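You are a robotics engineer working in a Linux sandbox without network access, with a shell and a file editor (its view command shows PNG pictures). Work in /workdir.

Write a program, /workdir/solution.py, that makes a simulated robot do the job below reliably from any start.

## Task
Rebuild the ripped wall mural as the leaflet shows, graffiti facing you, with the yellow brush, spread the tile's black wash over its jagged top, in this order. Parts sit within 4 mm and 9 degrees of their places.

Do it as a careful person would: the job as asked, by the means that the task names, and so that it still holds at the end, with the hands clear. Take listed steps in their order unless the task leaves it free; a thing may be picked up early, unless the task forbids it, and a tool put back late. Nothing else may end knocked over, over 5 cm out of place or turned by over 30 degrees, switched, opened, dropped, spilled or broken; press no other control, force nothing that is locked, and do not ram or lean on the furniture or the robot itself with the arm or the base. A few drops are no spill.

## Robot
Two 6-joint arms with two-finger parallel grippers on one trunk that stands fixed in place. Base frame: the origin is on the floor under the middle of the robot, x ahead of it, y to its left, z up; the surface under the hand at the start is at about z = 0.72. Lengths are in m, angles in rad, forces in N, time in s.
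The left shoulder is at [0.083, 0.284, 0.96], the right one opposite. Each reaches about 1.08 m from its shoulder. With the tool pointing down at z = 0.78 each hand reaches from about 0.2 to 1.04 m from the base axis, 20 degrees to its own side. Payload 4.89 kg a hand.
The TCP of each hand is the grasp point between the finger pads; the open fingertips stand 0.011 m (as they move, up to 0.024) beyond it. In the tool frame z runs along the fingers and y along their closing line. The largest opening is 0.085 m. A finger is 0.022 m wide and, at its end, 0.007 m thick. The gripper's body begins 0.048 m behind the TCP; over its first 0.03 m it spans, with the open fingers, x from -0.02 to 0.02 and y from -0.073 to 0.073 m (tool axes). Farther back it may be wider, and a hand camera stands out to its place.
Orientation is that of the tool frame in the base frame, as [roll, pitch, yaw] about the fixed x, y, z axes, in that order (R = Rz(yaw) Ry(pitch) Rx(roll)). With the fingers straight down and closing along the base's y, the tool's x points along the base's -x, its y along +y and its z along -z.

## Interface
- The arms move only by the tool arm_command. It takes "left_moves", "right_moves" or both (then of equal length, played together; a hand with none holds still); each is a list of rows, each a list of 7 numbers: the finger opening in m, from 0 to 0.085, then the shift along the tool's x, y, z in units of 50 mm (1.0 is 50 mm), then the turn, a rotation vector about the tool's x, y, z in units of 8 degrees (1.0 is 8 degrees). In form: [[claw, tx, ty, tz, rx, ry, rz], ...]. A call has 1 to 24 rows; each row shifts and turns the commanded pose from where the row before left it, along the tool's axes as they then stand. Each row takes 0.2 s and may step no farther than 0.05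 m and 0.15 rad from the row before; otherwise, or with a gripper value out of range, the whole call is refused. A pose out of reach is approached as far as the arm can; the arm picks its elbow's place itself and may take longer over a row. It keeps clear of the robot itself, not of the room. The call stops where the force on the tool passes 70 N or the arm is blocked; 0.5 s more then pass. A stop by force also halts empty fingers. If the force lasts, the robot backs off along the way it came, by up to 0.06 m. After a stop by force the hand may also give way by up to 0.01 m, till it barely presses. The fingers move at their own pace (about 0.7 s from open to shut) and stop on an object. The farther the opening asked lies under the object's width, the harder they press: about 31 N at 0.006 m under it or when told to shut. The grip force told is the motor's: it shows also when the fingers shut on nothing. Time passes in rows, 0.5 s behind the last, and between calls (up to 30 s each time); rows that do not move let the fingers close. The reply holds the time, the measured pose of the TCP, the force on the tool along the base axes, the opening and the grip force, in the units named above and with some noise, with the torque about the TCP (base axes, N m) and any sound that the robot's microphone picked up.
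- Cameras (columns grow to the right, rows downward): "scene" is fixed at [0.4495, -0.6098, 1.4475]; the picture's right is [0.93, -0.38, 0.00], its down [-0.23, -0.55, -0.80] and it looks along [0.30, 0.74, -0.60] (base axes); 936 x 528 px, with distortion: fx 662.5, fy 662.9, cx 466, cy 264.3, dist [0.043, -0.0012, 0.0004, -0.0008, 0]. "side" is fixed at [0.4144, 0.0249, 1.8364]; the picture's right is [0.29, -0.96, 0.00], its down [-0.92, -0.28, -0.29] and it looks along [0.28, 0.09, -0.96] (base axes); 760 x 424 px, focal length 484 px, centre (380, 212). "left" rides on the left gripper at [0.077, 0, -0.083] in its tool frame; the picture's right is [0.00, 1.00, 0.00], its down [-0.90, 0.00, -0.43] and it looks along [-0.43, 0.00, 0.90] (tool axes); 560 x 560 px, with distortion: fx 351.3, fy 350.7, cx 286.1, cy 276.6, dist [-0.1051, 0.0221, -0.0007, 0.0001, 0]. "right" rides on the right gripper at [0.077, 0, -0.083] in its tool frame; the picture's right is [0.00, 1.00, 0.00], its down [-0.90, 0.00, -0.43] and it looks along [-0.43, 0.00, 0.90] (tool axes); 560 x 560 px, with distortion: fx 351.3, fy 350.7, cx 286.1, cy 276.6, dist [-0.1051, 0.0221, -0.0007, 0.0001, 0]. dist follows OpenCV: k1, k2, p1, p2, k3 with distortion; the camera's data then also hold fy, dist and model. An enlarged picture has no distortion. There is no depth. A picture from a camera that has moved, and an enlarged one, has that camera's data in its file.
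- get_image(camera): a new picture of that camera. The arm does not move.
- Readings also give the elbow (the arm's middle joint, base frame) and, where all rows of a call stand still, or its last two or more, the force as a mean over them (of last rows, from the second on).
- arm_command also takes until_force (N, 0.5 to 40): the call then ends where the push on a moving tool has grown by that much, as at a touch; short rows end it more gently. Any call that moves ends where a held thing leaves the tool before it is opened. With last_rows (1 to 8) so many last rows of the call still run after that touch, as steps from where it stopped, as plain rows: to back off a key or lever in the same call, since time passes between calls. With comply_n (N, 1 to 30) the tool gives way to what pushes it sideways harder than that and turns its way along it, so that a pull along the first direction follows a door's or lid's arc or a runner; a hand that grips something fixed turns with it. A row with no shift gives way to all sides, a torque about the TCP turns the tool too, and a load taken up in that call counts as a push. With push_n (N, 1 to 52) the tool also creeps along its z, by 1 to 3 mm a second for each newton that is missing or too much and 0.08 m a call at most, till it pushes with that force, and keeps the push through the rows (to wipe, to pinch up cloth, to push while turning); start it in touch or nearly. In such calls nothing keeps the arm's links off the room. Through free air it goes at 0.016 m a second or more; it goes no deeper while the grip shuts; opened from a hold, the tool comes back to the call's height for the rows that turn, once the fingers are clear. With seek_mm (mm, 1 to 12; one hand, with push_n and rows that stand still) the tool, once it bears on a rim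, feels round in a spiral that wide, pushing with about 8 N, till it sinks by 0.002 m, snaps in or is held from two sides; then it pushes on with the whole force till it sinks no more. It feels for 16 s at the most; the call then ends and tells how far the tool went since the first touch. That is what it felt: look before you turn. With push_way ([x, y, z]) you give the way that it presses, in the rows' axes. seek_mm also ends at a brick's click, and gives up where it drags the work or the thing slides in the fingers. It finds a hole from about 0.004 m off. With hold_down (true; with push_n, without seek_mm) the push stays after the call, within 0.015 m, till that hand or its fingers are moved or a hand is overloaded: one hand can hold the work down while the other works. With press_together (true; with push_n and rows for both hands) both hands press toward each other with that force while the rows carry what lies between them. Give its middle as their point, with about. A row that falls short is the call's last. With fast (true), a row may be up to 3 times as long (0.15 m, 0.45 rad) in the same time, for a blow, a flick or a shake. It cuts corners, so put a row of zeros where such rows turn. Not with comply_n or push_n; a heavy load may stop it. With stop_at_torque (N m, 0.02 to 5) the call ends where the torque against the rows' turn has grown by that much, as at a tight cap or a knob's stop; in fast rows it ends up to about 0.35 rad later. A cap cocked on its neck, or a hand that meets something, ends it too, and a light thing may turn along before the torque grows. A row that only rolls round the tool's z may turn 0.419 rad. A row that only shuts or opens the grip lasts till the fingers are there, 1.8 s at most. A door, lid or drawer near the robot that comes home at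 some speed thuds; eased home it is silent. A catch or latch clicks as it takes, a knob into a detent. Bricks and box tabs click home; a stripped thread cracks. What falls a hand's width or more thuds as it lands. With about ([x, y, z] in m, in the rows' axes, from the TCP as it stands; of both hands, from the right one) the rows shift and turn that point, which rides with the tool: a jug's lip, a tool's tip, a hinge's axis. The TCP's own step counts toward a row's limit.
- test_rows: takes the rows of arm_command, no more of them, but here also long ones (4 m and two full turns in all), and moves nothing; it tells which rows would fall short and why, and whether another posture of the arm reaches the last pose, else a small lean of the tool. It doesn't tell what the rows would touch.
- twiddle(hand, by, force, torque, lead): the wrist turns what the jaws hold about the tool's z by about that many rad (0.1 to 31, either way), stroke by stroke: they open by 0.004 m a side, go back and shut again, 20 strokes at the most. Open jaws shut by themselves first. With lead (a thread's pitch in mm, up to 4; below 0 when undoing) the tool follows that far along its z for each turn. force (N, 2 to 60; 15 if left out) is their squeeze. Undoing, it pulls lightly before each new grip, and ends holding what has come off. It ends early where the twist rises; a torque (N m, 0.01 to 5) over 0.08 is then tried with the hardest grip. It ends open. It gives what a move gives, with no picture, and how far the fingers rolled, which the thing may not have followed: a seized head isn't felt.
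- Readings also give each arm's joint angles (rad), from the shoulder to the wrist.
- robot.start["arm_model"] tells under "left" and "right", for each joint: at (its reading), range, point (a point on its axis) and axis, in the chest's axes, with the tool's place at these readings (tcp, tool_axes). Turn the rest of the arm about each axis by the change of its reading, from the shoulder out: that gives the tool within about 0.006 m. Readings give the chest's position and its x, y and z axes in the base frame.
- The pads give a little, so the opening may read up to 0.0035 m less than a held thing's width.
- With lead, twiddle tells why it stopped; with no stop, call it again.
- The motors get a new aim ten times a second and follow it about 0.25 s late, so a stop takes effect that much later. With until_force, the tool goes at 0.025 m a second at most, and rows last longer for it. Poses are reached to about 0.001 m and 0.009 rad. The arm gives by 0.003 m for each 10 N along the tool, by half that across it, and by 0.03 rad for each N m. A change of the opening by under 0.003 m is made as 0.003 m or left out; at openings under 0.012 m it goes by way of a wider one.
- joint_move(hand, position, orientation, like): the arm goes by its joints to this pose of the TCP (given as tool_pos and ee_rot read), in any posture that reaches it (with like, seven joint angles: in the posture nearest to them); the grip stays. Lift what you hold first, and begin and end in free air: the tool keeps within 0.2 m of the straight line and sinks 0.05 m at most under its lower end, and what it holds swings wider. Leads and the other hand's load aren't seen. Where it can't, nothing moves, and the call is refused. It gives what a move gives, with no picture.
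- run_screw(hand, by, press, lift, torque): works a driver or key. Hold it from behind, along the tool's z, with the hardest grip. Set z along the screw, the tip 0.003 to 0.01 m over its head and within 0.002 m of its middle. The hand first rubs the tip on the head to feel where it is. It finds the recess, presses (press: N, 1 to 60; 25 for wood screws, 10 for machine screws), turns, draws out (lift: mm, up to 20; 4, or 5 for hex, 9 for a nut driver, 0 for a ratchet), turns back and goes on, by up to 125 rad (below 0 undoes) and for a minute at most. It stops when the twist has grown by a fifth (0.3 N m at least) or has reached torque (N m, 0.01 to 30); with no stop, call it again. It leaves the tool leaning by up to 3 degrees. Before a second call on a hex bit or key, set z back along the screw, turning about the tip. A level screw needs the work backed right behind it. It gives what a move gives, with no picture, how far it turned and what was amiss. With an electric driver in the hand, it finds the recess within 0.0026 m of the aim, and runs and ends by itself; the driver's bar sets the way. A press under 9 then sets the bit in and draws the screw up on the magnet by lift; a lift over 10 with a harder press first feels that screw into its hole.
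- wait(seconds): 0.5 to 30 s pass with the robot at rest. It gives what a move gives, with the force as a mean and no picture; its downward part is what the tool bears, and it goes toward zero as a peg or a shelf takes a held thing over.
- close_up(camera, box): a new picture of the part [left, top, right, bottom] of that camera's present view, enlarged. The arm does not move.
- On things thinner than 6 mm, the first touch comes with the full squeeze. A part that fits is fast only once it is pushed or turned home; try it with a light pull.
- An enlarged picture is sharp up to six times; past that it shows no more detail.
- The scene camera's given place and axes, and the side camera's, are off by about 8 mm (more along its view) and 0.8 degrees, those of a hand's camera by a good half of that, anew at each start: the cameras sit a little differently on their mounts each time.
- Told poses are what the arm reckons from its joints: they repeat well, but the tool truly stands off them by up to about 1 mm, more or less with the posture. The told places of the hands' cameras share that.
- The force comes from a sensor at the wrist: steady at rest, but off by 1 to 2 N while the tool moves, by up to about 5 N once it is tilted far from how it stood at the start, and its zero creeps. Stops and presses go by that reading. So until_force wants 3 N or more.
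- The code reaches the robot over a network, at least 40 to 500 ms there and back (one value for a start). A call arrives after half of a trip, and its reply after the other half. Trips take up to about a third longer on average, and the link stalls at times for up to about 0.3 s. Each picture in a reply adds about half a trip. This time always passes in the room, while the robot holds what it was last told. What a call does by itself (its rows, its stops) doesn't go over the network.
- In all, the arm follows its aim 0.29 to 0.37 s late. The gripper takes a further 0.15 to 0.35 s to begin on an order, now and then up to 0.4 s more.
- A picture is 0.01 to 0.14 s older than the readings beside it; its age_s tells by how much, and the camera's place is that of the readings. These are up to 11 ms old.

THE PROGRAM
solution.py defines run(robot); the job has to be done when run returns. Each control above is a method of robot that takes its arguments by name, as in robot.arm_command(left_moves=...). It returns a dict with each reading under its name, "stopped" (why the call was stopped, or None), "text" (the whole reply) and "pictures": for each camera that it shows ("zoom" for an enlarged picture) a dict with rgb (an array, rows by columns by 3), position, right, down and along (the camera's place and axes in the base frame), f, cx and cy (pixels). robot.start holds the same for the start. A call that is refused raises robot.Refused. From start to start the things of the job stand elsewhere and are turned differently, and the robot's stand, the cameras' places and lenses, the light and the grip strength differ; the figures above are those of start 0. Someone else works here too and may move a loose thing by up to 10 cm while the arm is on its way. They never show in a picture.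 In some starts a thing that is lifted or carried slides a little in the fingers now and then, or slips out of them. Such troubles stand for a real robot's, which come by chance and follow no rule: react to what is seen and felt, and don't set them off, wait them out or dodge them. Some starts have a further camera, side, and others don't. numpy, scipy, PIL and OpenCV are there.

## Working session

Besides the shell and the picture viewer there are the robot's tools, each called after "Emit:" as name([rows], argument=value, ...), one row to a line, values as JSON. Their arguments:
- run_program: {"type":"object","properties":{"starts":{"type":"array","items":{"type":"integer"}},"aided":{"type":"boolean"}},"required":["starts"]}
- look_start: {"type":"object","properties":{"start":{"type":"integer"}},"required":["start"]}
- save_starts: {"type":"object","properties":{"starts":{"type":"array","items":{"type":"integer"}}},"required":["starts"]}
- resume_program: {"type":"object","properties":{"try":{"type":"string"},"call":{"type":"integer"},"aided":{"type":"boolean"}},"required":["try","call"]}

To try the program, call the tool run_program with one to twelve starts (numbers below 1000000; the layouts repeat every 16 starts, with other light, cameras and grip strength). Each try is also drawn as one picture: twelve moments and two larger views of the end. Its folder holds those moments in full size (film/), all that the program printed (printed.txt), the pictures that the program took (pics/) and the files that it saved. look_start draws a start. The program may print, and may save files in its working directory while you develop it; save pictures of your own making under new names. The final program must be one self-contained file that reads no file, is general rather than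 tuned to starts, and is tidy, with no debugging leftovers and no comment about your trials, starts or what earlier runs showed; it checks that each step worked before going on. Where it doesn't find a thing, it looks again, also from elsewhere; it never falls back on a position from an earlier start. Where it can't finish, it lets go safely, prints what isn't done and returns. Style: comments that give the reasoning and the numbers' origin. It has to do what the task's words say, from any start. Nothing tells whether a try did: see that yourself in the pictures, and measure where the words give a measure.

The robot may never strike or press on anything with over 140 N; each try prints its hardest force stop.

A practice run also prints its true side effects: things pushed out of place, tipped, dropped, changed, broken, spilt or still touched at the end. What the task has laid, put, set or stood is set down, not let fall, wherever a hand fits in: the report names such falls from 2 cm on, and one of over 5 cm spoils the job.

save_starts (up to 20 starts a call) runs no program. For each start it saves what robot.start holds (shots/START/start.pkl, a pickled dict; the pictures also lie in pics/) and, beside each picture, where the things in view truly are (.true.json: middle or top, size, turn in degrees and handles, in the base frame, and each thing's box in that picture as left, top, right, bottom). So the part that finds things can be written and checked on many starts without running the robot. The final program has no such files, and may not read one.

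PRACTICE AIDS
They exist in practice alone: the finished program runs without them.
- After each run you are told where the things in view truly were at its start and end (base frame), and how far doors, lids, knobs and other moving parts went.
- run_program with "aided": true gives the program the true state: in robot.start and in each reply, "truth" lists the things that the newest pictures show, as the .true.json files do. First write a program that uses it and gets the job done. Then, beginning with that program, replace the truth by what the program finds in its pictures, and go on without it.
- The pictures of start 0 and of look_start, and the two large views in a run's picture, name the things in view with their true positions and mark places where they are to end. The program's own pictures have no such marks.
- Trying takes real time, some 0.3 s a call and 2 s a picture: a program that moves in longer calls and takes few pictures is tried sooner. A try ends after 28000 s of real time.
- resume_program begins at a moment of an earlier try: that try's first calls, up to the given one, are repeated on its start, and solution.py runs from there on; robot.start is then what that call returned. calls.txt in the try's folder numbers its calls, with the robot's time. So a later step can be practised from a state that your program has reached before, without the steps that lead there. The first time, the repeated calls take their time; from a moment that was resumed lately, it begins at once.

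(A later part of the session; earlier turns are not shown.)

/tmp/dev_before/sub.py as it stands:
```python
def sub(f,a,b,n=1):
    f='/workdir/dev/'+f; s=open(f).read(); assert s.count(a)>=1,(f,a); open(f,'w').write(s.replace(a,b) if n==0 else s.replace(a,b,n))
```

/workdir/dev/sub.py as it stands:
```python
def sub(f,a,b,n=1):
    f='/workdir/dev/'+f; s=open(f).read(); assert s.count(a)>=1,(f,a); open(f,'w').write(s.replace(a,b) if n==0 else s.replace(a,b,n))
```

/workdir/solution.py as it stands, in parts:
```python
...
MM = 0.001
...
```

```bash
cd /workdir && awk 'length>120 {print FILENAME": "FNR}' dev/p[0-9]_*.py; grep -n "SEARCH" dev/p[0-9]_*.py; cat dev/build.py
```

```text
dev/p9_job.py:6:SEARCH = np.array([(0, 0), (1.3, 0), (-1.3, 0), (0, 1.2), (0, -1.2), (1.3, 1.2), (-1.3, 1.2), (1.3, -1.2),
dev/p9_job.py:263:        for x, y in SEARCH:
import glob,sys
s=''.join(open(f).read() for f in sorted(glob.glob('/workdir/dev/p[0-9]_*.py')))
for x in sys.argv[1:]: s+=open(f'/workdir/dev/{x}.py').read()
compile(s,'solution.py','exec'); open('/workdir/solution.py','w').write(s); print(len(s.split('\n')),'lines')
```

```bash
cd /workdir && cat dev/p9_job.py
```

```text
# ---------------------------------------------------------------- the job

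# Where to try a piece on its rods (mm along and across the wall): a hole leaves its rod about 1 mm all round.
SEARCH = np.array([(0, 0), (1.3, 0), (-1.3, 0), (0, 1.2), (0, -1.2), (1.3, 1.2), (-1.3, 1.2), (1.3, -1.2),
                   (-1.3, -1.2), (2.6, 0), (-2.6, 0), (2.6, 1.2), (-2.6, -1.2), (2.6, -1.2), (-2.6, 1.2),
                   (3.9, 0), (-3.9, 0), (0, 2.4), (0, -2.4)]) * MM
NARROW = 14 * MM  # the opening for pushing: it lets a rod pass between the fingers


class Job(Bench):
    def __init__(self, robot):
        super().__init__(robot)
        self.failures = Counter()  # of each kind of grasp or push on the present thing, so that another is tried
        self.painter = Painter(self)

    # -- choosing a way

    def seat_costs(self, hand, piece, grasps):
        """For each grasp, how tight it is to slide the piece down and to let it go; inf if impossible."""
        tools, costs = self.base @ piece.seat @ grasps.tools, np.full(len(grasps.tools), np.inf)
        usable = hand.reaches(tools) & hand.reaches(moved(tools, UP * over_rods(piece)))
        gaps = np.min([hand.clearance(moved(tools[usable], UP * z), self.obstacles(piece), opening)
                       for z in (0, 0.015, 0.04) for opening in (THICK, THICK + ROOM)], 0)
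        costs[usable] = np.where(gaps > 1.9 * MM, np.maximum(0, 5 * MM - gaps) / (10 * MM), np.inf)
        return costs

    def takes(self, thing, pose, grasps, further_costs=None):
        found = takes(self.hands, thing, pose, grasps, self.obstacles(thing), further_costs)
        return sorted((take._replace(cost=take.cost + self.failures[kind(take)]) for take in found),
                      key=lambda take: take.cost)

    def can_carry(self, thing, take, goal):
        """Whether there is a clear way to the thing, and with it to the goal."""
        hand, over = take.hand, moved(self.where[thing] @ take.tool, take.lift)
        load = load_of(thing, inv(take.tool))
        return (hand.route(over, goal @ take.tool, self.obstacles(thing), take.width, load) is not None
                and hand.route(hand.aim, over, self.obstacles(), take.opening) is not None)

    def stopovers(self, piece, grasps, rests, spared=()):
        """Ways to set the piece down on a free spot before or beside the plate, in one of the rests and
        outside the spared boxes, as (take, pose), near spots first."""
        obstacles, pose = self.obstacles(piece), self.where[piece]
        spots = [self.base @ flat(x, y, -PLATE_SIZE[2], yaw * DEG) for x in np.arange(-0.32, 0.33, 0.04)
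                 for y in np.arange(-0.2, -0.03, 0.03) for yaw in (0, 30, -30, 90, -90, 180)]
        spots.sort(key=lambda spot: norm(spot[:3, 3] - pose[:3, 3]) + 0.05 * angle(inv(self.base) @ spot))
        rests = [moved(rest, -apply(rest, piece.middle) * (1, 1, 0)) for rest in rests]
        poses = np.array([spot @ rest for rest in rests for spot in spots])
        boxes = poses @ frame(at=piece.middle)
        poses = poses[(box_gaps(boxes[:, None], piece.size[None] / 2, [*obstacles, *spared]) > 0.022)
                      & (bounds(boxes, piece.size / 2)[0][:, 0] > self.front + 0.03)
                      & (norm(poses[:, :2, 3] - pose[:2, 3], axis=1) > 0.03)]
        for take in self.takes(piece, pose, grasps):
            hand, tools = take.hand, poses @ take.tool
            fits = (tools[:, 2, 2] < -0.45) & hand.reaches(tools) & hand.reaches(moved(tools, UP * LIFT))
            fits[fits] = hand.clearance(tools[fits], [TABLE_BOX], take.width) > MM
            fits[fits] = hand.clearance(tools[fits], obstacles, take.width + ROOM) > 0.01
            for spot in poses[fits][:24:3]:
                if self.can_carry(piece, take, moved(spot, UP * LIFT)):
                    yield take, spot

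    def shifts(self, piece, spared=()):
        """Stopovers that leave a standing piece upright and a fallen one nearer to that, or at least no farther."""
        pose = self.where[piece]
        turns = turns_to_upright(piece, pose)
        if turns:
            better = [rest for rest in piece.rests if turns_to_upright(piece, rest) < turns]
            same = [max(piece.rests, key=lambda rest: rest[2, :3] @ pose[2, :3])]
            # A long piece's length is more than the fingers open; they close across it, if need be near an end.
            lines = product((0, -0.3, 0.3), (1, 2)) if piece.long else product((0,), (1, 0, 2))
            choices = ((turning_grasps(piece, axis, x * piece.size[0]), rests)
                       for rests, (x, axis) in product((better, same), lines) if abs(pose[2, axis]) < 0.75)
        else:
            choices = ((upright_grasps(piece, by_ends, stretched), piece.rests[:1])
                       for stretched in (False, True) for by_ends in {False, not piece.long})
        for grasps, rests in choices:
            yield from islice(self.stopovers(piece, grasps, rests, spared), 40)

    @contextmanager
    def supposing(self, poses):
        """Plan as if these things stood so; None takes one away."""
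        real = self.where
        self.where = {thing: pose for thing, pose in {**real, **poses}.items() if pose is not None}
        yield
        self.where = real

    def next_move(self, piece):
        """(take, pose) or None; no pose means onto its rods. A stopover is made where it allows a much better grasp."""
        pose, grasps = self.where[piece], upright_grasps(piece)
        if turns_to_upright(piece, pose) or piece in self.unsure:
            return next(self.shifts(piece), None)
        seat_costs = {hand: self.seat_costs(hand, piece, grasps) for hand in self.hands}
        over = moved(self.base @ piece.seat, UP * over_rods(piece))
        direct = next(((take, None) for take in self.takes(piece, pose, grasps, seat_costs)
                       if self.can_carry(piece, take, over)), None)
        if direct and direct[0].cost < 5:
            return direct
        return next(((take, spot) for take, spot in self.shifts(piece)
                     if any(then.cost < 4.5 for then in self.takes(piece, spot, grasps, seat_costs))), direct)

    def plan(self, piece):
        """What to move next for the sake of this piece, as (piece, take, pose): itself or one that is in the way.
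        None if nothing helps."""
        if move := self.next_move(piece):
            return piece, *move

        def distance(other):
            return norm(self.where[other][:3, 3] - self.where[piece][:3, 3])

        def stuck_without(*others):
            with self.supposing(dict.fromkeys(others)):
                return self.next_move(piece) is None

        # The open hand is 0.15 m wide, so a piece farther off than that can't be in its way.
        others = [other for other in PIECES if other in self.where and other not in (piece, *self.built)]
        near = sorted((other for other in others if distance(other) < 0.15), key=distance)
        if near and not stuck_without(*near):
            for other in sorted(near, key=stuck_without):
                if move := next(self.shifts(other, [Box(self.where[piece], np.full(3, 0.075))]), None):
                    return other, *move
        return None

    # -- taking and setting down

    def close_in(self, thing, take):
        """Bring the open fingers round the thing; returns its pose as seen from just above."""
        hand, pose = take.hand, self.where[thing]
        hand.opening = take.opening
        self.go(hand, moved(pose @ take.tool, take.lift))

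        def seen(pose):
            return find_again([hand.look(apply(pose, thing.middle), thing.size[0] + 0.04)], thing, pose, near=True)

        # It may be moved at any time, so look from above and again from below. If the hand's shadow
        # spoils the second look but the first holds once more, the thing is there.
        for last in (False, True):
            pose = seen(pose)
            if pose is None:
                break
            there = (hand.play(blend(hand.aim, moved(pose @ take.tool, take.lift * 0.75)))
                     and hand.slide_to(pose @ take.tool, 5 * MM, until_force=6))
            if there and (last or seen(pose) is not None):
                return pose
            hand.slide_to(moved(pose @ take.tool, take.lift))
        raise Trouble(f'the {thing.name} is not where it was seen')

    @contextmanager
    def holding(self, thing, take):
        """Take the thing up; gives the pose it came from and its pose in the tool frame. If it is still in the
        hand when trouble ends the block, it is set back."""
        hand = take.hand
        self.failures[kind(take)] += 1
        pose = self.close_in(thing, take)
        # Closing centres the thing between the pads and lines it up with them; in their plane it stays put.
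        held = inv(take.tool)
        held[[0, 2], 3] = (inv(hand.pose) @ pose)[[0, 2], 3]
        self.lose(thing, pose)
        try:
            hand.load = load_of(thing, held)
            if thing is BRUSH:
                hand.grip(take.width - 7 * MM)  # the full grip, or the strokes would turn it in the fingers
            else:
                hand.close_on(take.width)
                hand.slide(take.lift / LIFT * 4 * MM)  # off the table, a piece held askew lines up and gets loose
                hand.close_on(take.width)
            if not (hand.holds() and hand.slide_to(moved(pose @ inv(held), take.lift)) and hand.holds()):
                raise Trouble(f'the {thing.name} did not come up')
            yield pose, held
        except Trouble as trouble:
            hand.grip(hand.opening)
            if not hand.holds():
                hand.load = None
                self.lose(thing, hand.pose, pose)
                raise Trouble(f'the {thing.name} is not in the fingers any more') from trouble
            hand.rise(max(0, SAFE_HEIGHT - hand.pose[2, 3]))
            self.set_down(hand, pose @ inv(held), take.lift)
            raise
        self.failures.clear()

    def set_down(self, hand, tool, lift=UP * LIFT):
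        self.go(hand, moved(tool, lift))
        slow = lift / LIFT * (SAG + 3 * MM)
        if hand.slide(slow - lift, 5 * MM, until_force=6):
            hand.slide(-1.6 * slow, 1.5 * MM, until_force=4)
        if not hand.holds():
            raise Trouble('the fingers are empty')
        hand.release()
        hand.slide_to(moved(tool, lift))

    def pusher(self, thing, by):
        """(hand, from, to): tool poses between which the fingertips push the thing along, or None."""
        way, points = by / norm(by), corners(thing.box(self.where[thing]))
        rear, parts = points[np.argsort(points @ way)[:4]], np.linspace(0, 1, 9)
        # The fingers come down 45 mm behind it, as their links stand out 40 mm. Their tips stand out 15 mm.
        behind = rear.mean(0) + way * ((rear[0] - rear.mean(0)) @ way - 45 * MM)
        for aside, hand, lean, side in product(np.array([0, 4, -4, 7, -7, 10, -10]) * MM, self.hands,
                                               np.array([0, 10, -10, 25, -25, 40, -40]) * DEG,
                                               np.arctan2(way[1], way[0]) + np.array([1, -1, 0, 2]) * np.pi / 2):
            point = behind + np.cross(UP, way) * aside
            point[2] = max(point[2], points[:, 2].min() + corner_drop(lean) + 3 * MM)
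            tool = pinch((0, 0, side), lean, point, NARROW)
            down, along = (np.array([moved(tool, whole * part) for part in parts])
                           for whole in (UP * 0.1, by + way * 30 * MM))
            if (hand.reaches(np.r_[down, along]).all()
                    and hand.clearance(down, self.obstacles(), NARROW).min() > 2 * MM
                    and hand.clearance(along, self.obstacles(thing) + [TABLE_BOX], NARROW).min() > 2 * MM):
                return hand, tool, along[-1]
        return None

    def shove(self, thing, next_move):
        """Push a thing that leaves the fingers no room to where it does, by the shortest clear way."""
        pose, obstacles = self.where[thing], self.obstacles(thing)
        tight = min(0, self.gap(thing, pose, obstacles)) - 3 * MM
        turns = np.r_[heading(pose), heading(pose) + np.pi, heading(self.base) + np.arange(8) * np.pi / 4]
        for length, (i, turn) in product((0.04, 0.08, 0.13), enumerate(turns)):
            by = length * frame((0, 0, turn))[:3, 0]
            gap = min(self.gap(thing, moved(pose, by * part), obstacles) for part in np.linspace(0, 1, 14))
            free = gap >= tight and pose[0, 3] + by[0] > self.front + 0.07 and not self.failures[length, i]
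            if not (free and (push := self.pusher(thing, by))):
                continue
            with self.supposing({thing: moved(pose, by)}):
                if next_move(thing) is None:
                    continue
            self.failures[length, i] += 1
            hand, start, end = push
            hand.opening = NARROW
            self.go(hand, moved(start, UP * 0.1))
            if hand.slide_to(start, 5 * MM, until_force=6):
                hand.slide_to(end, 3 * MM, until_force=8)  # a free thing slides under 1 N
                hand.slide(-by / length * 30 * MM)
            hand.rise(0.1)
            self.lose(thing, moved(pose, by))
            return

    def retreat(self):
        """Let go of whatever is still held, on what lies under it, and lift the hands clear."""
        for hand in self.hands:
            if hand.load is not None and hand.holds():
                hand.slide(UP * (TABLE - hand.pose[2, 3]), 3 * MM, until_force=4)
                hand.release()
            hand.load = None
            if hand.pose[2, 3] < SAFE_HEIGHT:
                hand.rise(SAFE_HEIGHT - hand.pose[2, 3])

    # -- building

    def mount(self, hand, piece, held):
        """Thread the held piece onto its rods by touch, slide it home and let go."""
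        seat, entries = self.base @ piece.seat, entry_heights(piece)
        self.go(hand, moved(seat, UP * over_rods(piece)) @ inv(held))
        free = hand.force

        def way_to(x, y, z):
            return apply(seat, (x, y, z)) - (hand.pose @ held)[:3, 3]

        def go_to_height(z, step, **options):
            done = hand.slide(UP * way_to(0, 0, z)[2], step, **options)
            if not hand.holds():
                raise Trouble(f'the {piece.name} slipped out')
            return done

        for x, y in SEARCH:
            hand.slide(way_to(x, y, entries.max() + SAG + 2 * MM), 3 * MM)
            # Gently, as a rod 35 mm beside the pads turns the piece between them from about 7 N on.
            if go_to_height(entries.min() - 7 * MM, 0.8 * MM, until_force=4):
                break
            go_to_height(entries.max() + SAG + 2 * MM, 0.01)
        else:
            raise Trouble(f'the {piece.name} does not go onto its rods')
        for _ in range(8):
            # A rod that bears on its hole's side jams the piece like a drawer, so give way by less than the play.
            bearing = (hand.force - free) * (1, 1, 0)
            if norm(bearing) > 2:  # in free air the reading wanders by up to 1.5 N
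                hand.slide(bearing / norm(bearing) * 0.8 * MM)
            if go_to_height(min(SAG + 3 * MM, entries.min() - 7 * MM), 5 * MM, until_force=10):
                break
        else:
            raise Trouble(f'the {piece.name} binds on its rods')
        go_to_height(-5 * MM, MM, until_force=5)
        hand.release()
        hand.rise(way_to(0, 0, over_rods(piece))[2])

    def press(self, piece, height):
        """Push down a piece that has stayed high, with the fingertips on its top, astride the rods."""
        seat, obstacles = self.base @ piece.seat, self.obstacles(piece)
        for hand, lean, side in product(self.hands, np.array([0, 20, 40]) * DEG, (0, np.pi)):
            tool = seat @ pinch((0, 0, side), lean, (0, 0, piece.level_at(0) + corner_drop(lean)), NARROW)
            ends = np.array([tool, moved(tool, UP * (height + 0.03))])
            if hand.reaches(ends).all() and hand.clearance(ends, obstacles, NARROW).min() > 3 * MM:
                hand.opening = NARROW
                self.go(hand, moved(ends[1], UP * 0.04))
                hand.slide(-UP * (height + 0.075), 2 * MM, until_force=15)
                hand.rise(height + 0.07)
                return

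    def check_seat(self, piece):
        """Whether the piece sits on its rods, after pressing it home if need be. The picture tells its height
        within 3 mm, and the task allows 4 mm."""
        height = self.height_on_rods(piece)
        for _ in range(2):
            if height is not None and height > 3.5 * MM:
                self.where[piece] = moved(self.base @ piece.seat, UP * height)
                self.press(piece, height)
                height = self.height_on_rods(piece)
        if height is None or height > 7 * MM:
            return False
        self.where[piece] = self.base @ piece.seat
        self.built.append(piece)
        return True

    def build(self, piece):
        """One move towards having the piece on its rods."""
        if piece not in self.where:
            if self.check_seat(piece):  # it may have dropped onto them
                return
            self.lose(piece)
            raise Trouble(f'the {piece.name} was not found')
        move = self.plan(piece)
        if move is None:
            self.shove(piece, self.next_move)
            raise Trouble(f'no hand got at the {piece.name}')
        piece, take, spot = move
        with self.holding(piece, take) as (_, held):
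            if spot is None:
                self.mount(take.hand, piece, held)
            else:
                self.set_down(take.hand, spot @ inv(held))
        self.where[piece] = self.base @ piece.seat if spot is None else spot
        if spot is None:
            if not self.check_seat(piece):
                self.lose(piece, self.where[piece])
                raise Trouble(f'the {piece.name} does not show on its rods')
            return
        view = self.view_face(piece, spot, (60, 70))
        pose = find_again([view], piece, spot) if view else None
        if pose is None or best_likeness([view], piece, pose) <= ALIKE:
            self.lose(piece, spot)
            raise Trouble(f'the {piece.name} does not show where it was set down')
        self.where[piece] = pose
        self.unsure.discard(piece)

    # -- painting

    def gathering(self, brush):
        """A take with which the brush gets onto its rest, or None."""
        return next((take for take in self.takes(brush, self.where[brush], GATHERING_GRASPS)
                     if take.hand.reaches((self.home @ take.tool)[None])[0]
                     and self.can_carry(brush, take, moved(self.home, UP * LIFT))), None)

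    def paint(self):
        """One move towards having the top washed and the brush back on its rest."""
        if BRUSH not in self.where or self.home is None or TILE not in self.where and not self.painter.done:
            raise Trouble('the brush, its rest or the tile was not found')
        take = None
        if self.brush_at_home() and not self.painter.done:
            over = self.painter.plumb(apply(self.where[TILE], UP * 0.1))
            take = next((take for take in self.takes(BRUSH, self.where[BRUSH], PAINTING_GRASPS)
                         if self.can_carry(BRUSH, take, over)), None)
        if take:
            with self.holding(BRUSH, take) as (pose, held):
                self.painter.wash(take.hand, held)
                self.set_down(take.hand, pose @ inv(held), take.lift)
        elif take := self.gathering(BRUSH):
            with self.holding(BRUSH, take) as (_, held):
                self.set_down(take.hand, self.home @ inv(held))
        else:
            self.shove(BRUSH, self.gathering)
            raise Trouble('no hand got at the brush')
        self.measure_brush(self.home)
        if not self.brush_at_home():
            raise Trouble('the brush does not show on its rest')

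    # -- the whole

    def persist(self, step, done):
        """Repeat a step till it is done. After trouble things may have moved, so the table is looked over anew."""
        stale = not self.surveys
        for _ in range(14):
            try:
                if stale:
                    self.survey()
                step()
                stale = False
            except Trouble as trouble:
                print(f'{trouble}; looking again')
                self.retreat()
                stale = True
            if done():
                return
        raise Trouble('fourteen attempts were not enough')

    def work(self):
        self.find_plate()
        for piece in PIECES:
            self.persist(lambda: self.build(piece), lambda: piece in self.built)
        self.persist(self.paint, lambda: self.painter.done and self.brush_at_home())


def run(robot):
    job = Job(robot)
    try:
        job.work()
        print('The mural is rebuilt and its top is washed.')
    except Trouble as trouble:
        left = [f'mounting the {piece.name}' for piece in PIECES if piece not in job.built]
        left.append('laying the brush back' if job.painter.done else 'the wash')
        print(f'Gave up, as {trouble}. Not done: {", ".join(left)}.')
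        with suppress(Trouble):
            job.retreat()
    for hand in job.hands:
        with suppress(Trouble):
            job.park(hand)
```

```bash
cd /workdir/dev && python3 - <<'E'
from sub import sub
sub('p9_job.py','''                   (3.9, 0), (-3.9, 0), (0, 2.4), (0, -2.4)]) * MM''','''                   (3.9, 0), (-3.9, 0), (0, 2.4), (0, -2.4), (1.3, 2.4), (-1.3, -2.4), (1.3, -2.4), (-1.3, 2.4),
                   (2.6, 2.4), (-2.6, -2.4), (2.6, -2.4), (-2.6, 2.4)]) * MM''')
E
cd /workdir && sed -n 1,12p dev/p9_job.py && python3 dev/build.py && awk 'length>120' solution.py | wc -l && grep -n "open(\|print(\|truth\|import " solution.py
```

```text
# ---------------------------------------------------------------- the job

# Where to try a piece on its rods (mm along and across the wall): a hole leaves its rod about 1 mm all round.
SEARCH = np.array([(0, 0), (1.3, 0), (-1.3, 0), (0, 1.2), (0, -1.2), (1.3, 1.2), (-1.3, 1.2), (1.3, -1.2),
                   (-1.3, -1.2), (2.6, 0), (-2.6, 0), (2.6, 1.2), (-2.6, -1.2), (2.6, -1.2), (-2.6, 1.2),
                   (3.9, 0), (-3.9, 0), (0, 2.4), (0, -2.4), (1.3, 2.4), (-1.3, -2.4), (1.3, -2.4), (-1.3, 2.4),
                   (2.6, 2.4), (-2.6, -2.4), (2.6, -2.4), (-2.6, 2.4)]) * MM
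NARROW = 14 * MM  # the opening for pushing: it lets a rod pass between the fingers


1868 lines
0
2:from collections import Counter, namedtuple
3:from contextlib import contextmanager, suppress
4:from itertools import compress, islice, product
6:import cv2
7:import numpy as np
8:from scipy.optimize import least_squares
9:from scipy.spatial import ConvexHull
10:from scipy.spatial.transform import Rotation
1286:        def still_open(hunches):
1291:        for _, piece, pose in still_open(hunches):
1294:        for fit, piece, pose in still_open(hunches):
1307:        for fit, piece, pose in still_open(unseen + hunches):
1310:        for _, piece, pose in islice(still_open(hunches), 2):
1840:                print(f'{trouble}; looking again')
1858:        print('The mural is rebuilt and its top is washed.')
1862:        print(f'Gave up, as {trouble}. Not done: {", ".join(left)}.')
```

```bash
cd /workdir && cat dev/p1_geo.py dev/p2_kit.py
```

```text
"""Rebuild the ripped mural on its four rods, then brush the black wash over its jagged top."""
from collections import Counter, namedtuple
from contextlib import contextmanager, suppress
from itertools import compress, islice, product

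import cv2
import numpy as np
from scipy.optimize import least_squares
from scipy.spatial import ConvexHull
from scipy.spatial.transform import Rotation

MM = 0.001
DEG = np.pi / 180
UP = np.array([0.0, 0.0, 1.0])


# ---------------------------------------------------------------- frames and boxes

class Trouble(Exception):
    """A step did not work; the caller may try it another way."""


def frame(turn=(0, 0, 0), at=(0, 0, 0)):
    """4 x 4 pose from a rotation (vector or matrix) and a position."""
    pose = np.eye(4)
    pose[:3, :3] = turn if np.ndim(turn) == 2 else cv2.Rodrigues(np.array(turn, float))[0]
    pose[:3, 3] = at
    return pose


def flat(x, y, z, yaw):
    return frame((0, 0, yaw), (x, y, z))


def moved(pose, by):
    """The pose (or poses) shifted along the base axes."""
    pose = pose.copy()
    pose[..., :3, 3] += by
    return pose


def apply(pose, points):
    return np.asarray(points) @ pose[:3, :3].T + pose[:3, 3]


def heading(pose):
    return np.arctan2(pose[1, 0], pose[0, 0])


def rotvec(matrix):
    return Rotation.from_matrix(matrix).as_rotvec()


def angle(pose):
    return norm(rotvec(pose[:3, :3]))


def wrap(turn):
    return (turn + np.pi) % (2 * np.pi) - np.pi


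inv = np.linalg.inv
norm = np.linalg.norm
DOWN = frame((0, np.pi, 0))  # fingers down, closing along y, camera towards the robot

Box = namedtuple('Box', 'pose half')


def span_box(pose, xs, ys, zs):
    spans = np.array([xs, ys, zs], float)
    return Box(pose @ frame(at=spans.mean(1)), np.abs(spans[:, 1] - spans[:, 0]) / 2)


def corners(box):
    return apply(box.pose, np.array(list(product((-1, 1), repeat=3))) * box.half)


def bounds(poses, halves):
    """Lowest and highest base coordinates of boxes."""
    extent = (np.abs(poses[..., :3, :3]) @ halves[..., None])[..., 0]
    return poses[..., :3, 3] - extent, poses[..., :3, 3] + extent


FAR = 0.03  # gaps wider than this need not be told apart


def box_gaps(poses, halves, obstacles):
    """Smallest gap to the obstacles for each of N sets of K boxes (poses: N x K x 4 x 4).

    The gap of two boxes is their widest parting along the 15 separating axes: never more than
    their true distance, and negative where they overlap."""
    gaps = np.full(len(poses), FAR)
    if not len(poses) or not obstacles:
        return gaps
    (low, high), (lows, highs) = bounds(poses, halves), bounds(*map(np.array, zip(*obstacles)))
    about = ((lows < high.max((0, 1)) + FAR) & (highs > low.min((0, 1)) - FAR)).all(1)
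    for box in compress(obstacles, about):
        local = (poses[..., :3, 3] - box.pose[:3, 3]) @ box.pose[:3, :3]
        near = norm(np.maximum(np.abs(local) - box.half, 0), axis=-1) - norm(halves, axis=-1) < FAR
        n, k = np.nonzero(near)
        if not len(n):
            continue
        own = poses[n, k, :3, :3].transpose(0, 2, 1) @ box.pose[:3, :3]
        other = np.broadcast_to(np.eye(3), own.shape)
        axes = np.concatenate([own, other, np.cross(own[:, :, None], other[:, None]).reshape(-1, 9, 3)], 1)
        length = norm(axes, axis=-1)
        parting = (np.abs(axes @ local[n, k, :, None])[..., 0] - np.abs(axes) @ box.half
                   - (np.abs(axes @ own.transpose(0, 2, 1)) @ halves[k, :, None])[..., 0])
        np.minimum.at(gaps, n, np.where(length > 0.01, parting / np.maximum(length, 0.01), -1).max(1))
    return gaps


def blend(a, b, turns=0, least=1):
    """Poses on the straight way from a to b, without a. The tool's lean from the vertical and its
    yaw change evenly; turns (-1, 0, 1) chooses the way round."""
    ends = []
    for pose in (a, b):
        axis = np.cross(-UP, pose[:3, 2])
        lean = axis / max(norm(axis), 1e-12) * np.arctan2(norm(axis), -pose[2, 2])
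        ends.append(np.r_[pose[:3, 3], lean, heading(frame(-lean) @ pose @ DOWN)])
    change = ends[1] - ends[0]
    change[6] = wrap(change[6]) + 2 * np.pi * turns
    # 0.14 rad a row stays under the interface's 0.15.
    n = int(np.ceil(max(norm(change[:3]) / 0.02, (norm(change[3:6]) + abs(change[6])) / 0.14, least)))
    return np.array([frame(v[3:6], v[:3]) @ frame((0, 0, v[6])) @ DOWN
                     for v in ends[0] + np.outer(np.arange(1, n + 1) / n, change)])


# ---------------------------------------------------------------- the kit
# Shapes are measured in enlarged pictures of the kit, in mm. Plate and pieces share one convention:
# x runs along the wall to the viewer's right, y away from the viewer, z up.

TABLE = 0.72
TABLE_BOX = span_box(np.eye(4), (0.4, 2), (-2, 2), (0, TABLE))
PLATE_SIZE = np.array([234, 88, 20]) * MM  # its frame lies in the middle of its top
SCREWS = np.array([(x, y, 0.5) for x in (-103, 103) for y in (-30, 30)]) * MM
RODS = np.array([(-63, 0, 100), (-21, 0, 105), (21, 0, 102), (63, 0, 119.5)]) * MM  # their tips
THICK = 34 * MM
HOLE = 2.6 * MM  # radius

# The finished wall from the front, in cells of 4 mm; the bottom row lies on the plate.
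MURAL = """
 .........................
 ...............+#+#+......
 .....##+....#++##++#+.......
 ....+#+#++###.+#+++.#........
 ...#+#++#++++#+++++++#........
 ...#.+##+.+..+#++.+#+#+.......
 ...++#+#+++#+++#+#+##+#...........
 ...#+++#+###+++#+##.#+++..............
 ...++.++#+##+##+##..+#+#...............
 ...+#..##.#++.##+#+++##+.......+.....+.
 ....#.+#.+#+...++.####+.......++.+..++..
 ....+#+.+#++......+##+#+......+..+++PPP.
 .....+#+++++.......+++++.........PPPPPPP
 RRRRRR.....yyyyy.......yyyyyy...PPPPPPPP
 RRRRRRRR..YYYYYYYYY#YYYYYYYYYy.PPPPPPPPP
 R+.R+.RRRyYYYYYY#YY##YY#YYYYYY.PPPP+PPPP
 R.....+RRYYYYYYY#y#yy#y#YYYYYY+PPPP..PPP
 R.....+RRYYYYYYY#yyyyyy#YYYYYY+PP+....+P
 R+...+RRRYYYYY#yyyy++yyyy#YYYYyPPP...PPP
 RRR.+RRRRyYYYYYyyy#OO#yy+YYYYYyPPP.+.PPP
 RRRRRRRRRyYYYYY+y+OOOOyy#YYYYY+PPPPPPPPP
 RRRRRRRR+.YYYy+yy+OOOOyyy#YYYy.PPPPPPPPP
 RRRRRRR+BB+yYYY#yy#OO#yy#YYYYGy++PPPPPPP
 RRRRRR+BBBBBBB+#yyyyyyyyGGGGGGGGG++PPPP+
BBRRRRBBBBBBBBBB#+#yyyy#y#GGGGGGGGGGGGGGGG
BBBBBBBBBBBBBBBBBB#y#+yGGGGGGGGGG..GGGGGGG
BBBB+BB+BB+BBBBBBBB#GG#GGGGGGGG++..++GGGGG
BBBB.BB.BB.BBBBBBBBBBGGGGGGGGG+..YY..GGGGG
BBB+..+.++.+BBBBBBBBBGGGGGGGGGG+.YY.GGGGGG
BBB.........BBBBBBBBBGGGGGGGGGGG....GGGGGG
BBB+........BBBBBBBBBGGGGGGGGGG+.++.GGGGGG
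BBBBBBBBBBBBBBBBBBBBBBGGGGGGGGGGGGGGGGGGGG
BBBBBBBBBBBBBBBBBBBBBBGGGGGGGGGGGGGGGGGGGG
""".strip('\n').split('\n')
# Brightness, warmth and tint (see CHANNELS) of each paint, less those of bare plaster.
PAINTS = {'.': (0, 0, 0), '+': (-0.4, 0, 0), '#': (-0.8, 0, 0), 'R': (-0.6, 1.1, -1.1), 'B': (-0.4, -1.5, -0.1),
          'G': (-0.7, -0.3, 1.4), 'Y': (-0.2, 1.3, 1.1), 'y': (-0.1, 0.5, 0.6), 'P': (-0.4, -0.5, -1.5),
          'O': (-0.5, 1.5, 0.4)}

# Points on a top face's rim, the rim's direction and outward normal there, and how far each is trusted.
Outline = namedtuple('Outline', 'points tangents normals weights')


def trace(ring, up=UP, weights=1.0, step=2.5 * MM):
    """Outline of a closed line that has the face on its left, seen from `up`; one weight for each side."""
    rows = []
    for a, b, weight in zip(ring, np.roll(ring, -1, 0), np.broadcast_to(weights, len(ring))):
        n, normal = max(1, round(norm(b - a) / step)), np.cross(b - a, up)
        rows += [(a + (b - a) * (i + 0.5) / n, (b - a) / norm(b - a), normal / norm(normal), weight) for i in range(n)]
    return Outline(*map(np.array, zip(*rows)))


def joined(outlines):
    return Outline(*map(np.concatenate, zip(*outlines)))


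def oblong(length, width):
    ring = np.array([(-1, -1, 0), (1, -1, 0), (1, 1, 0), (-1, 1, 0)]) * (length / 2, width / 2, 0)
    return trace(ring, step=length / 30)


class Thing:
    """A loose thing, with the corners of the box around it in its own frame and its rim as seen from above."""

    def __init__(self, name, low, high, rim):
        self.name, self.low, self.high, self.rim = name, np.array(low) * MM, np.array(high) * MM, rim
        self.middle, self.size = (self.low + self.high) / 2, self.high - self.low

    def box(self, pose):
        return Box(pose @ frame(at=self.middle), self.size / 2)

    def outline(self, up=UP):
        return self.rim


TILE = Thing('tile', (-48, -48, -8), (48, 48, 0), oblong(96 * MM, 96 * MM))
# The brush's x runs along it to the bristles. Its ends count most, as they alone place it lengthwise.
BRUSH_SIDE = np.c_[(-95, -60, -12, 34, 71, 78, 88, 95), (3.6, 5, 6.4, 6.2, 8, 8, 5, 1.5), np.zeros(8)] * MM
BRUSH = Thing('brush', (-95, -8, -8), (95, 8, 8), trace(np.r_[BRUSH_SIDE * (1, -1, 1), BRUSH_SIDE[::-1]],
                                                        weights=[1, 1, 1, 1, 1, 2, 2, 4, 2, 2, 1, 1, 1, 1, 1, 4]))
ON_REST = TABLE + 24 * MM  # its height on its rest
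# The brush's rest in the frame of the brush that lies on it: a board and four posts.
REST = [span_box(np.eye(4), *np.array(spans) * MM) for spans in [((-69.5, 50.5), (-22, 22), (-24, -18))] + [
    ((x - 6, x + 6), (8 * side, 22 * side), (-24, 0)) for x in (-59.5, 40.5) for side in (-1, 1)]]
REST_RIM = joined([trace(corners(box)[[1, 5, 7, 3]], weights=weight) for box, weight in zip(REST, (0.5, 1, 1, 1, 1))])


class Piece(Thing):
    """A slab of wall. Its frame lies at its foot, midway between its holes and between its faces."""

    def __init__(self, name, seat, holes, shape, drilled_through=True):
        shape = np.insert(np.array(shape, float), 1, 0, axis=1)  # anticlockwise from the front
        half = np.array([0, THICK / 2 / MM, 0])
        super().__init__(name, shape.min(0) - half, shape.max(0) + half, trace(shape * MM, (0, -1, 0), step=0.5 * MM))
        self.shape, self.holes, self.drilled_through = shape * MM, np.array(holes) * MM, drilled_through
        self.long = self.size[0] > 0.07  # more than the open fingers span with room to spare
        self.seat = frame(at=np.array([seat[0], 0, seat[1]]) * MM)
        cells = [(np.array([4 * c - 82, 0, 4 * r + 2]) * MM - self.seat[:3, 3], PAINTS[paint])
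                 for r, row in enumerate(MURAL[::-1]) for c, paint in enumerate(row) if paint != ' ']
        contour = np.float32(self.shape[:, ::2] / MM)
        cells = [(at - (0, THICK / 2, 0), paint) for at, paint in cells
                 if cv2.pointPolygonTest(contour, tuple(at[::2] / MM), True) > 1.5]
        self.cells, self.paints = map(np.array, zip(*cells))
        # It may lie on either face, or stand on any side of its hull that has its middle above it.
        self.rests = [frame((a, 0, 0), (0, 0, THICK / 2)) for a in (-np.pi / 2, np.pi / 2)]
        hull = self.shape[ConvexHull(self.shape[:, ::2]).vertices]
        for a, b in zip(hull, np.roll(hull, -1, 0)):
            turn = frame((0, np.arctan2(b[2] - a[2], b[0] - a[0]), 0))
            a, middle, b = apply(turn, [a, self.middle, b])
            if a[0] + 2 * MM < middle[0] < b[0] - 2 * MM:
                self.rests.append(moved(turn, -UP * a[2]))
        self.rests.sort(key=lambda rest: -rest[2, 2])  # upright first

    def foot(self, pose):
        """The height of its lowest corner."""
        return apply(pose, self.shape)[:, 2].min() - abs(pose[2, 1]) * THICK / 2

    def level_at(self, x, side=1):
        """Height of the top (side 1) or of the underside (side -1) at x."""
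        points = self.rim.points[self.rim.normals[:, 2] * side > 0.45]
        return np.interp(x, *points[np.argsort(points[:, 0]), ::2].T)

    def outline(self, up=UP):
        """The rim of whichever side is on top when `up`, in the piece's frame, points upward."""
        half = np.array([0, THICK / 2, 0])
        if abs(up[1]) > 0.7:
            return trace((self.shape + half * np.sign(up[1]))[::-1 if up[1] > 0 else 1], up)
        sides = np.roll(self.shape, -1, 0) - self.shape
        sides /= norm(sides, axis=1)[:, None]
        on_top = np.cross(sides, (0, -1, 0)) @ up > 0.55 * norm(up[::2])
        first = np.argmax(on_top & ~np.roll(on_top, 1))
        index = (first + np.arange(on_top.sum() + 1)) % len(sides)
        # A rounded end draws no sharp line, so an end counts by the angle of its corner.
        start, end = (norm(np.cross(sides[i], sides[i - 1])) ** 4 for i in index[[0, -1]])
        ridge, ones = self.shape[index], np.ones(len(index) - 1)
        parts = [trace(np.r_[ridge + half, ridge[::-1] - half], up, np.r_[ones, end, ones, start])]
        if up[2] < -0.7 or up[2] > 0.7 and self.drilled_through:
            side, angles = np.sign(up[2]), np.linspace(2 * np.pi, 0, 12, endpoint=False)
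            for x in self.holes:  # black on white: the surest edges of all
                xs = x + HOLE * np.cos(angles)
                parts.append(trace(np.c_[xs, side * HOLE * np.sin(angles), self.level_at(xs, side)], up, 2.0))
        return joined(parts)


# In the leaflet's order: name, place on the plate (x, z), holes (x), corners of the front face (x, z).
PIECES = [
    Piece('blue piece', (-42, 0), (-21, 21),
          [(-44, 0), (47, 0), (41, 21), (35.6, 42), (19, 45), (0, 37), (-23, 44.5), (-41.3, 37.5)]),
    Piece('green piece', (42, 0), (-21, 21),
          [(-37, 0), (43, 0), (41, 37.5), (17.5, 45.3), (0, 36.7), (-28, 46.7), (-47.6, 42)]),
    Piece('red piece', (-63, 38), (0,), [(-19.5, 0), (-2, 6), (18.5, 0), (14.9, 41.7), (-18, 41.7)]),
    Piece('purple piece', (63, 38), (0,), [(-20, 0), (-3, 7), (20.5, 0), (17.8, 41.7), (-15.6, 41.7)]),
    Piece('yellow piece', (0, 38), (-21, 21),
          [(-44, 0), (-22, 6.5), (-6, 4), (14, 8.5), (41.5, 0), (46.6, 41.7), (-47.7, 41.7)]),
    Piece('small piece', (63, 80), (0,), [(-19, 0), (17.5, 0), (15.1, 18.5), (5, 24.5), (-7, 24.5), (-19.2, 30.5)]),
    Piece('jagged top', (-21, 80), (-42, 0, 42),
          [(-58.5, 0), (62.3, 0), (62, 25), (59, 38), (35, 51), (-17, 52), (-28, 56), (-40, 52), (-58.7, 52)],
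          drilled_through=False),
]
```

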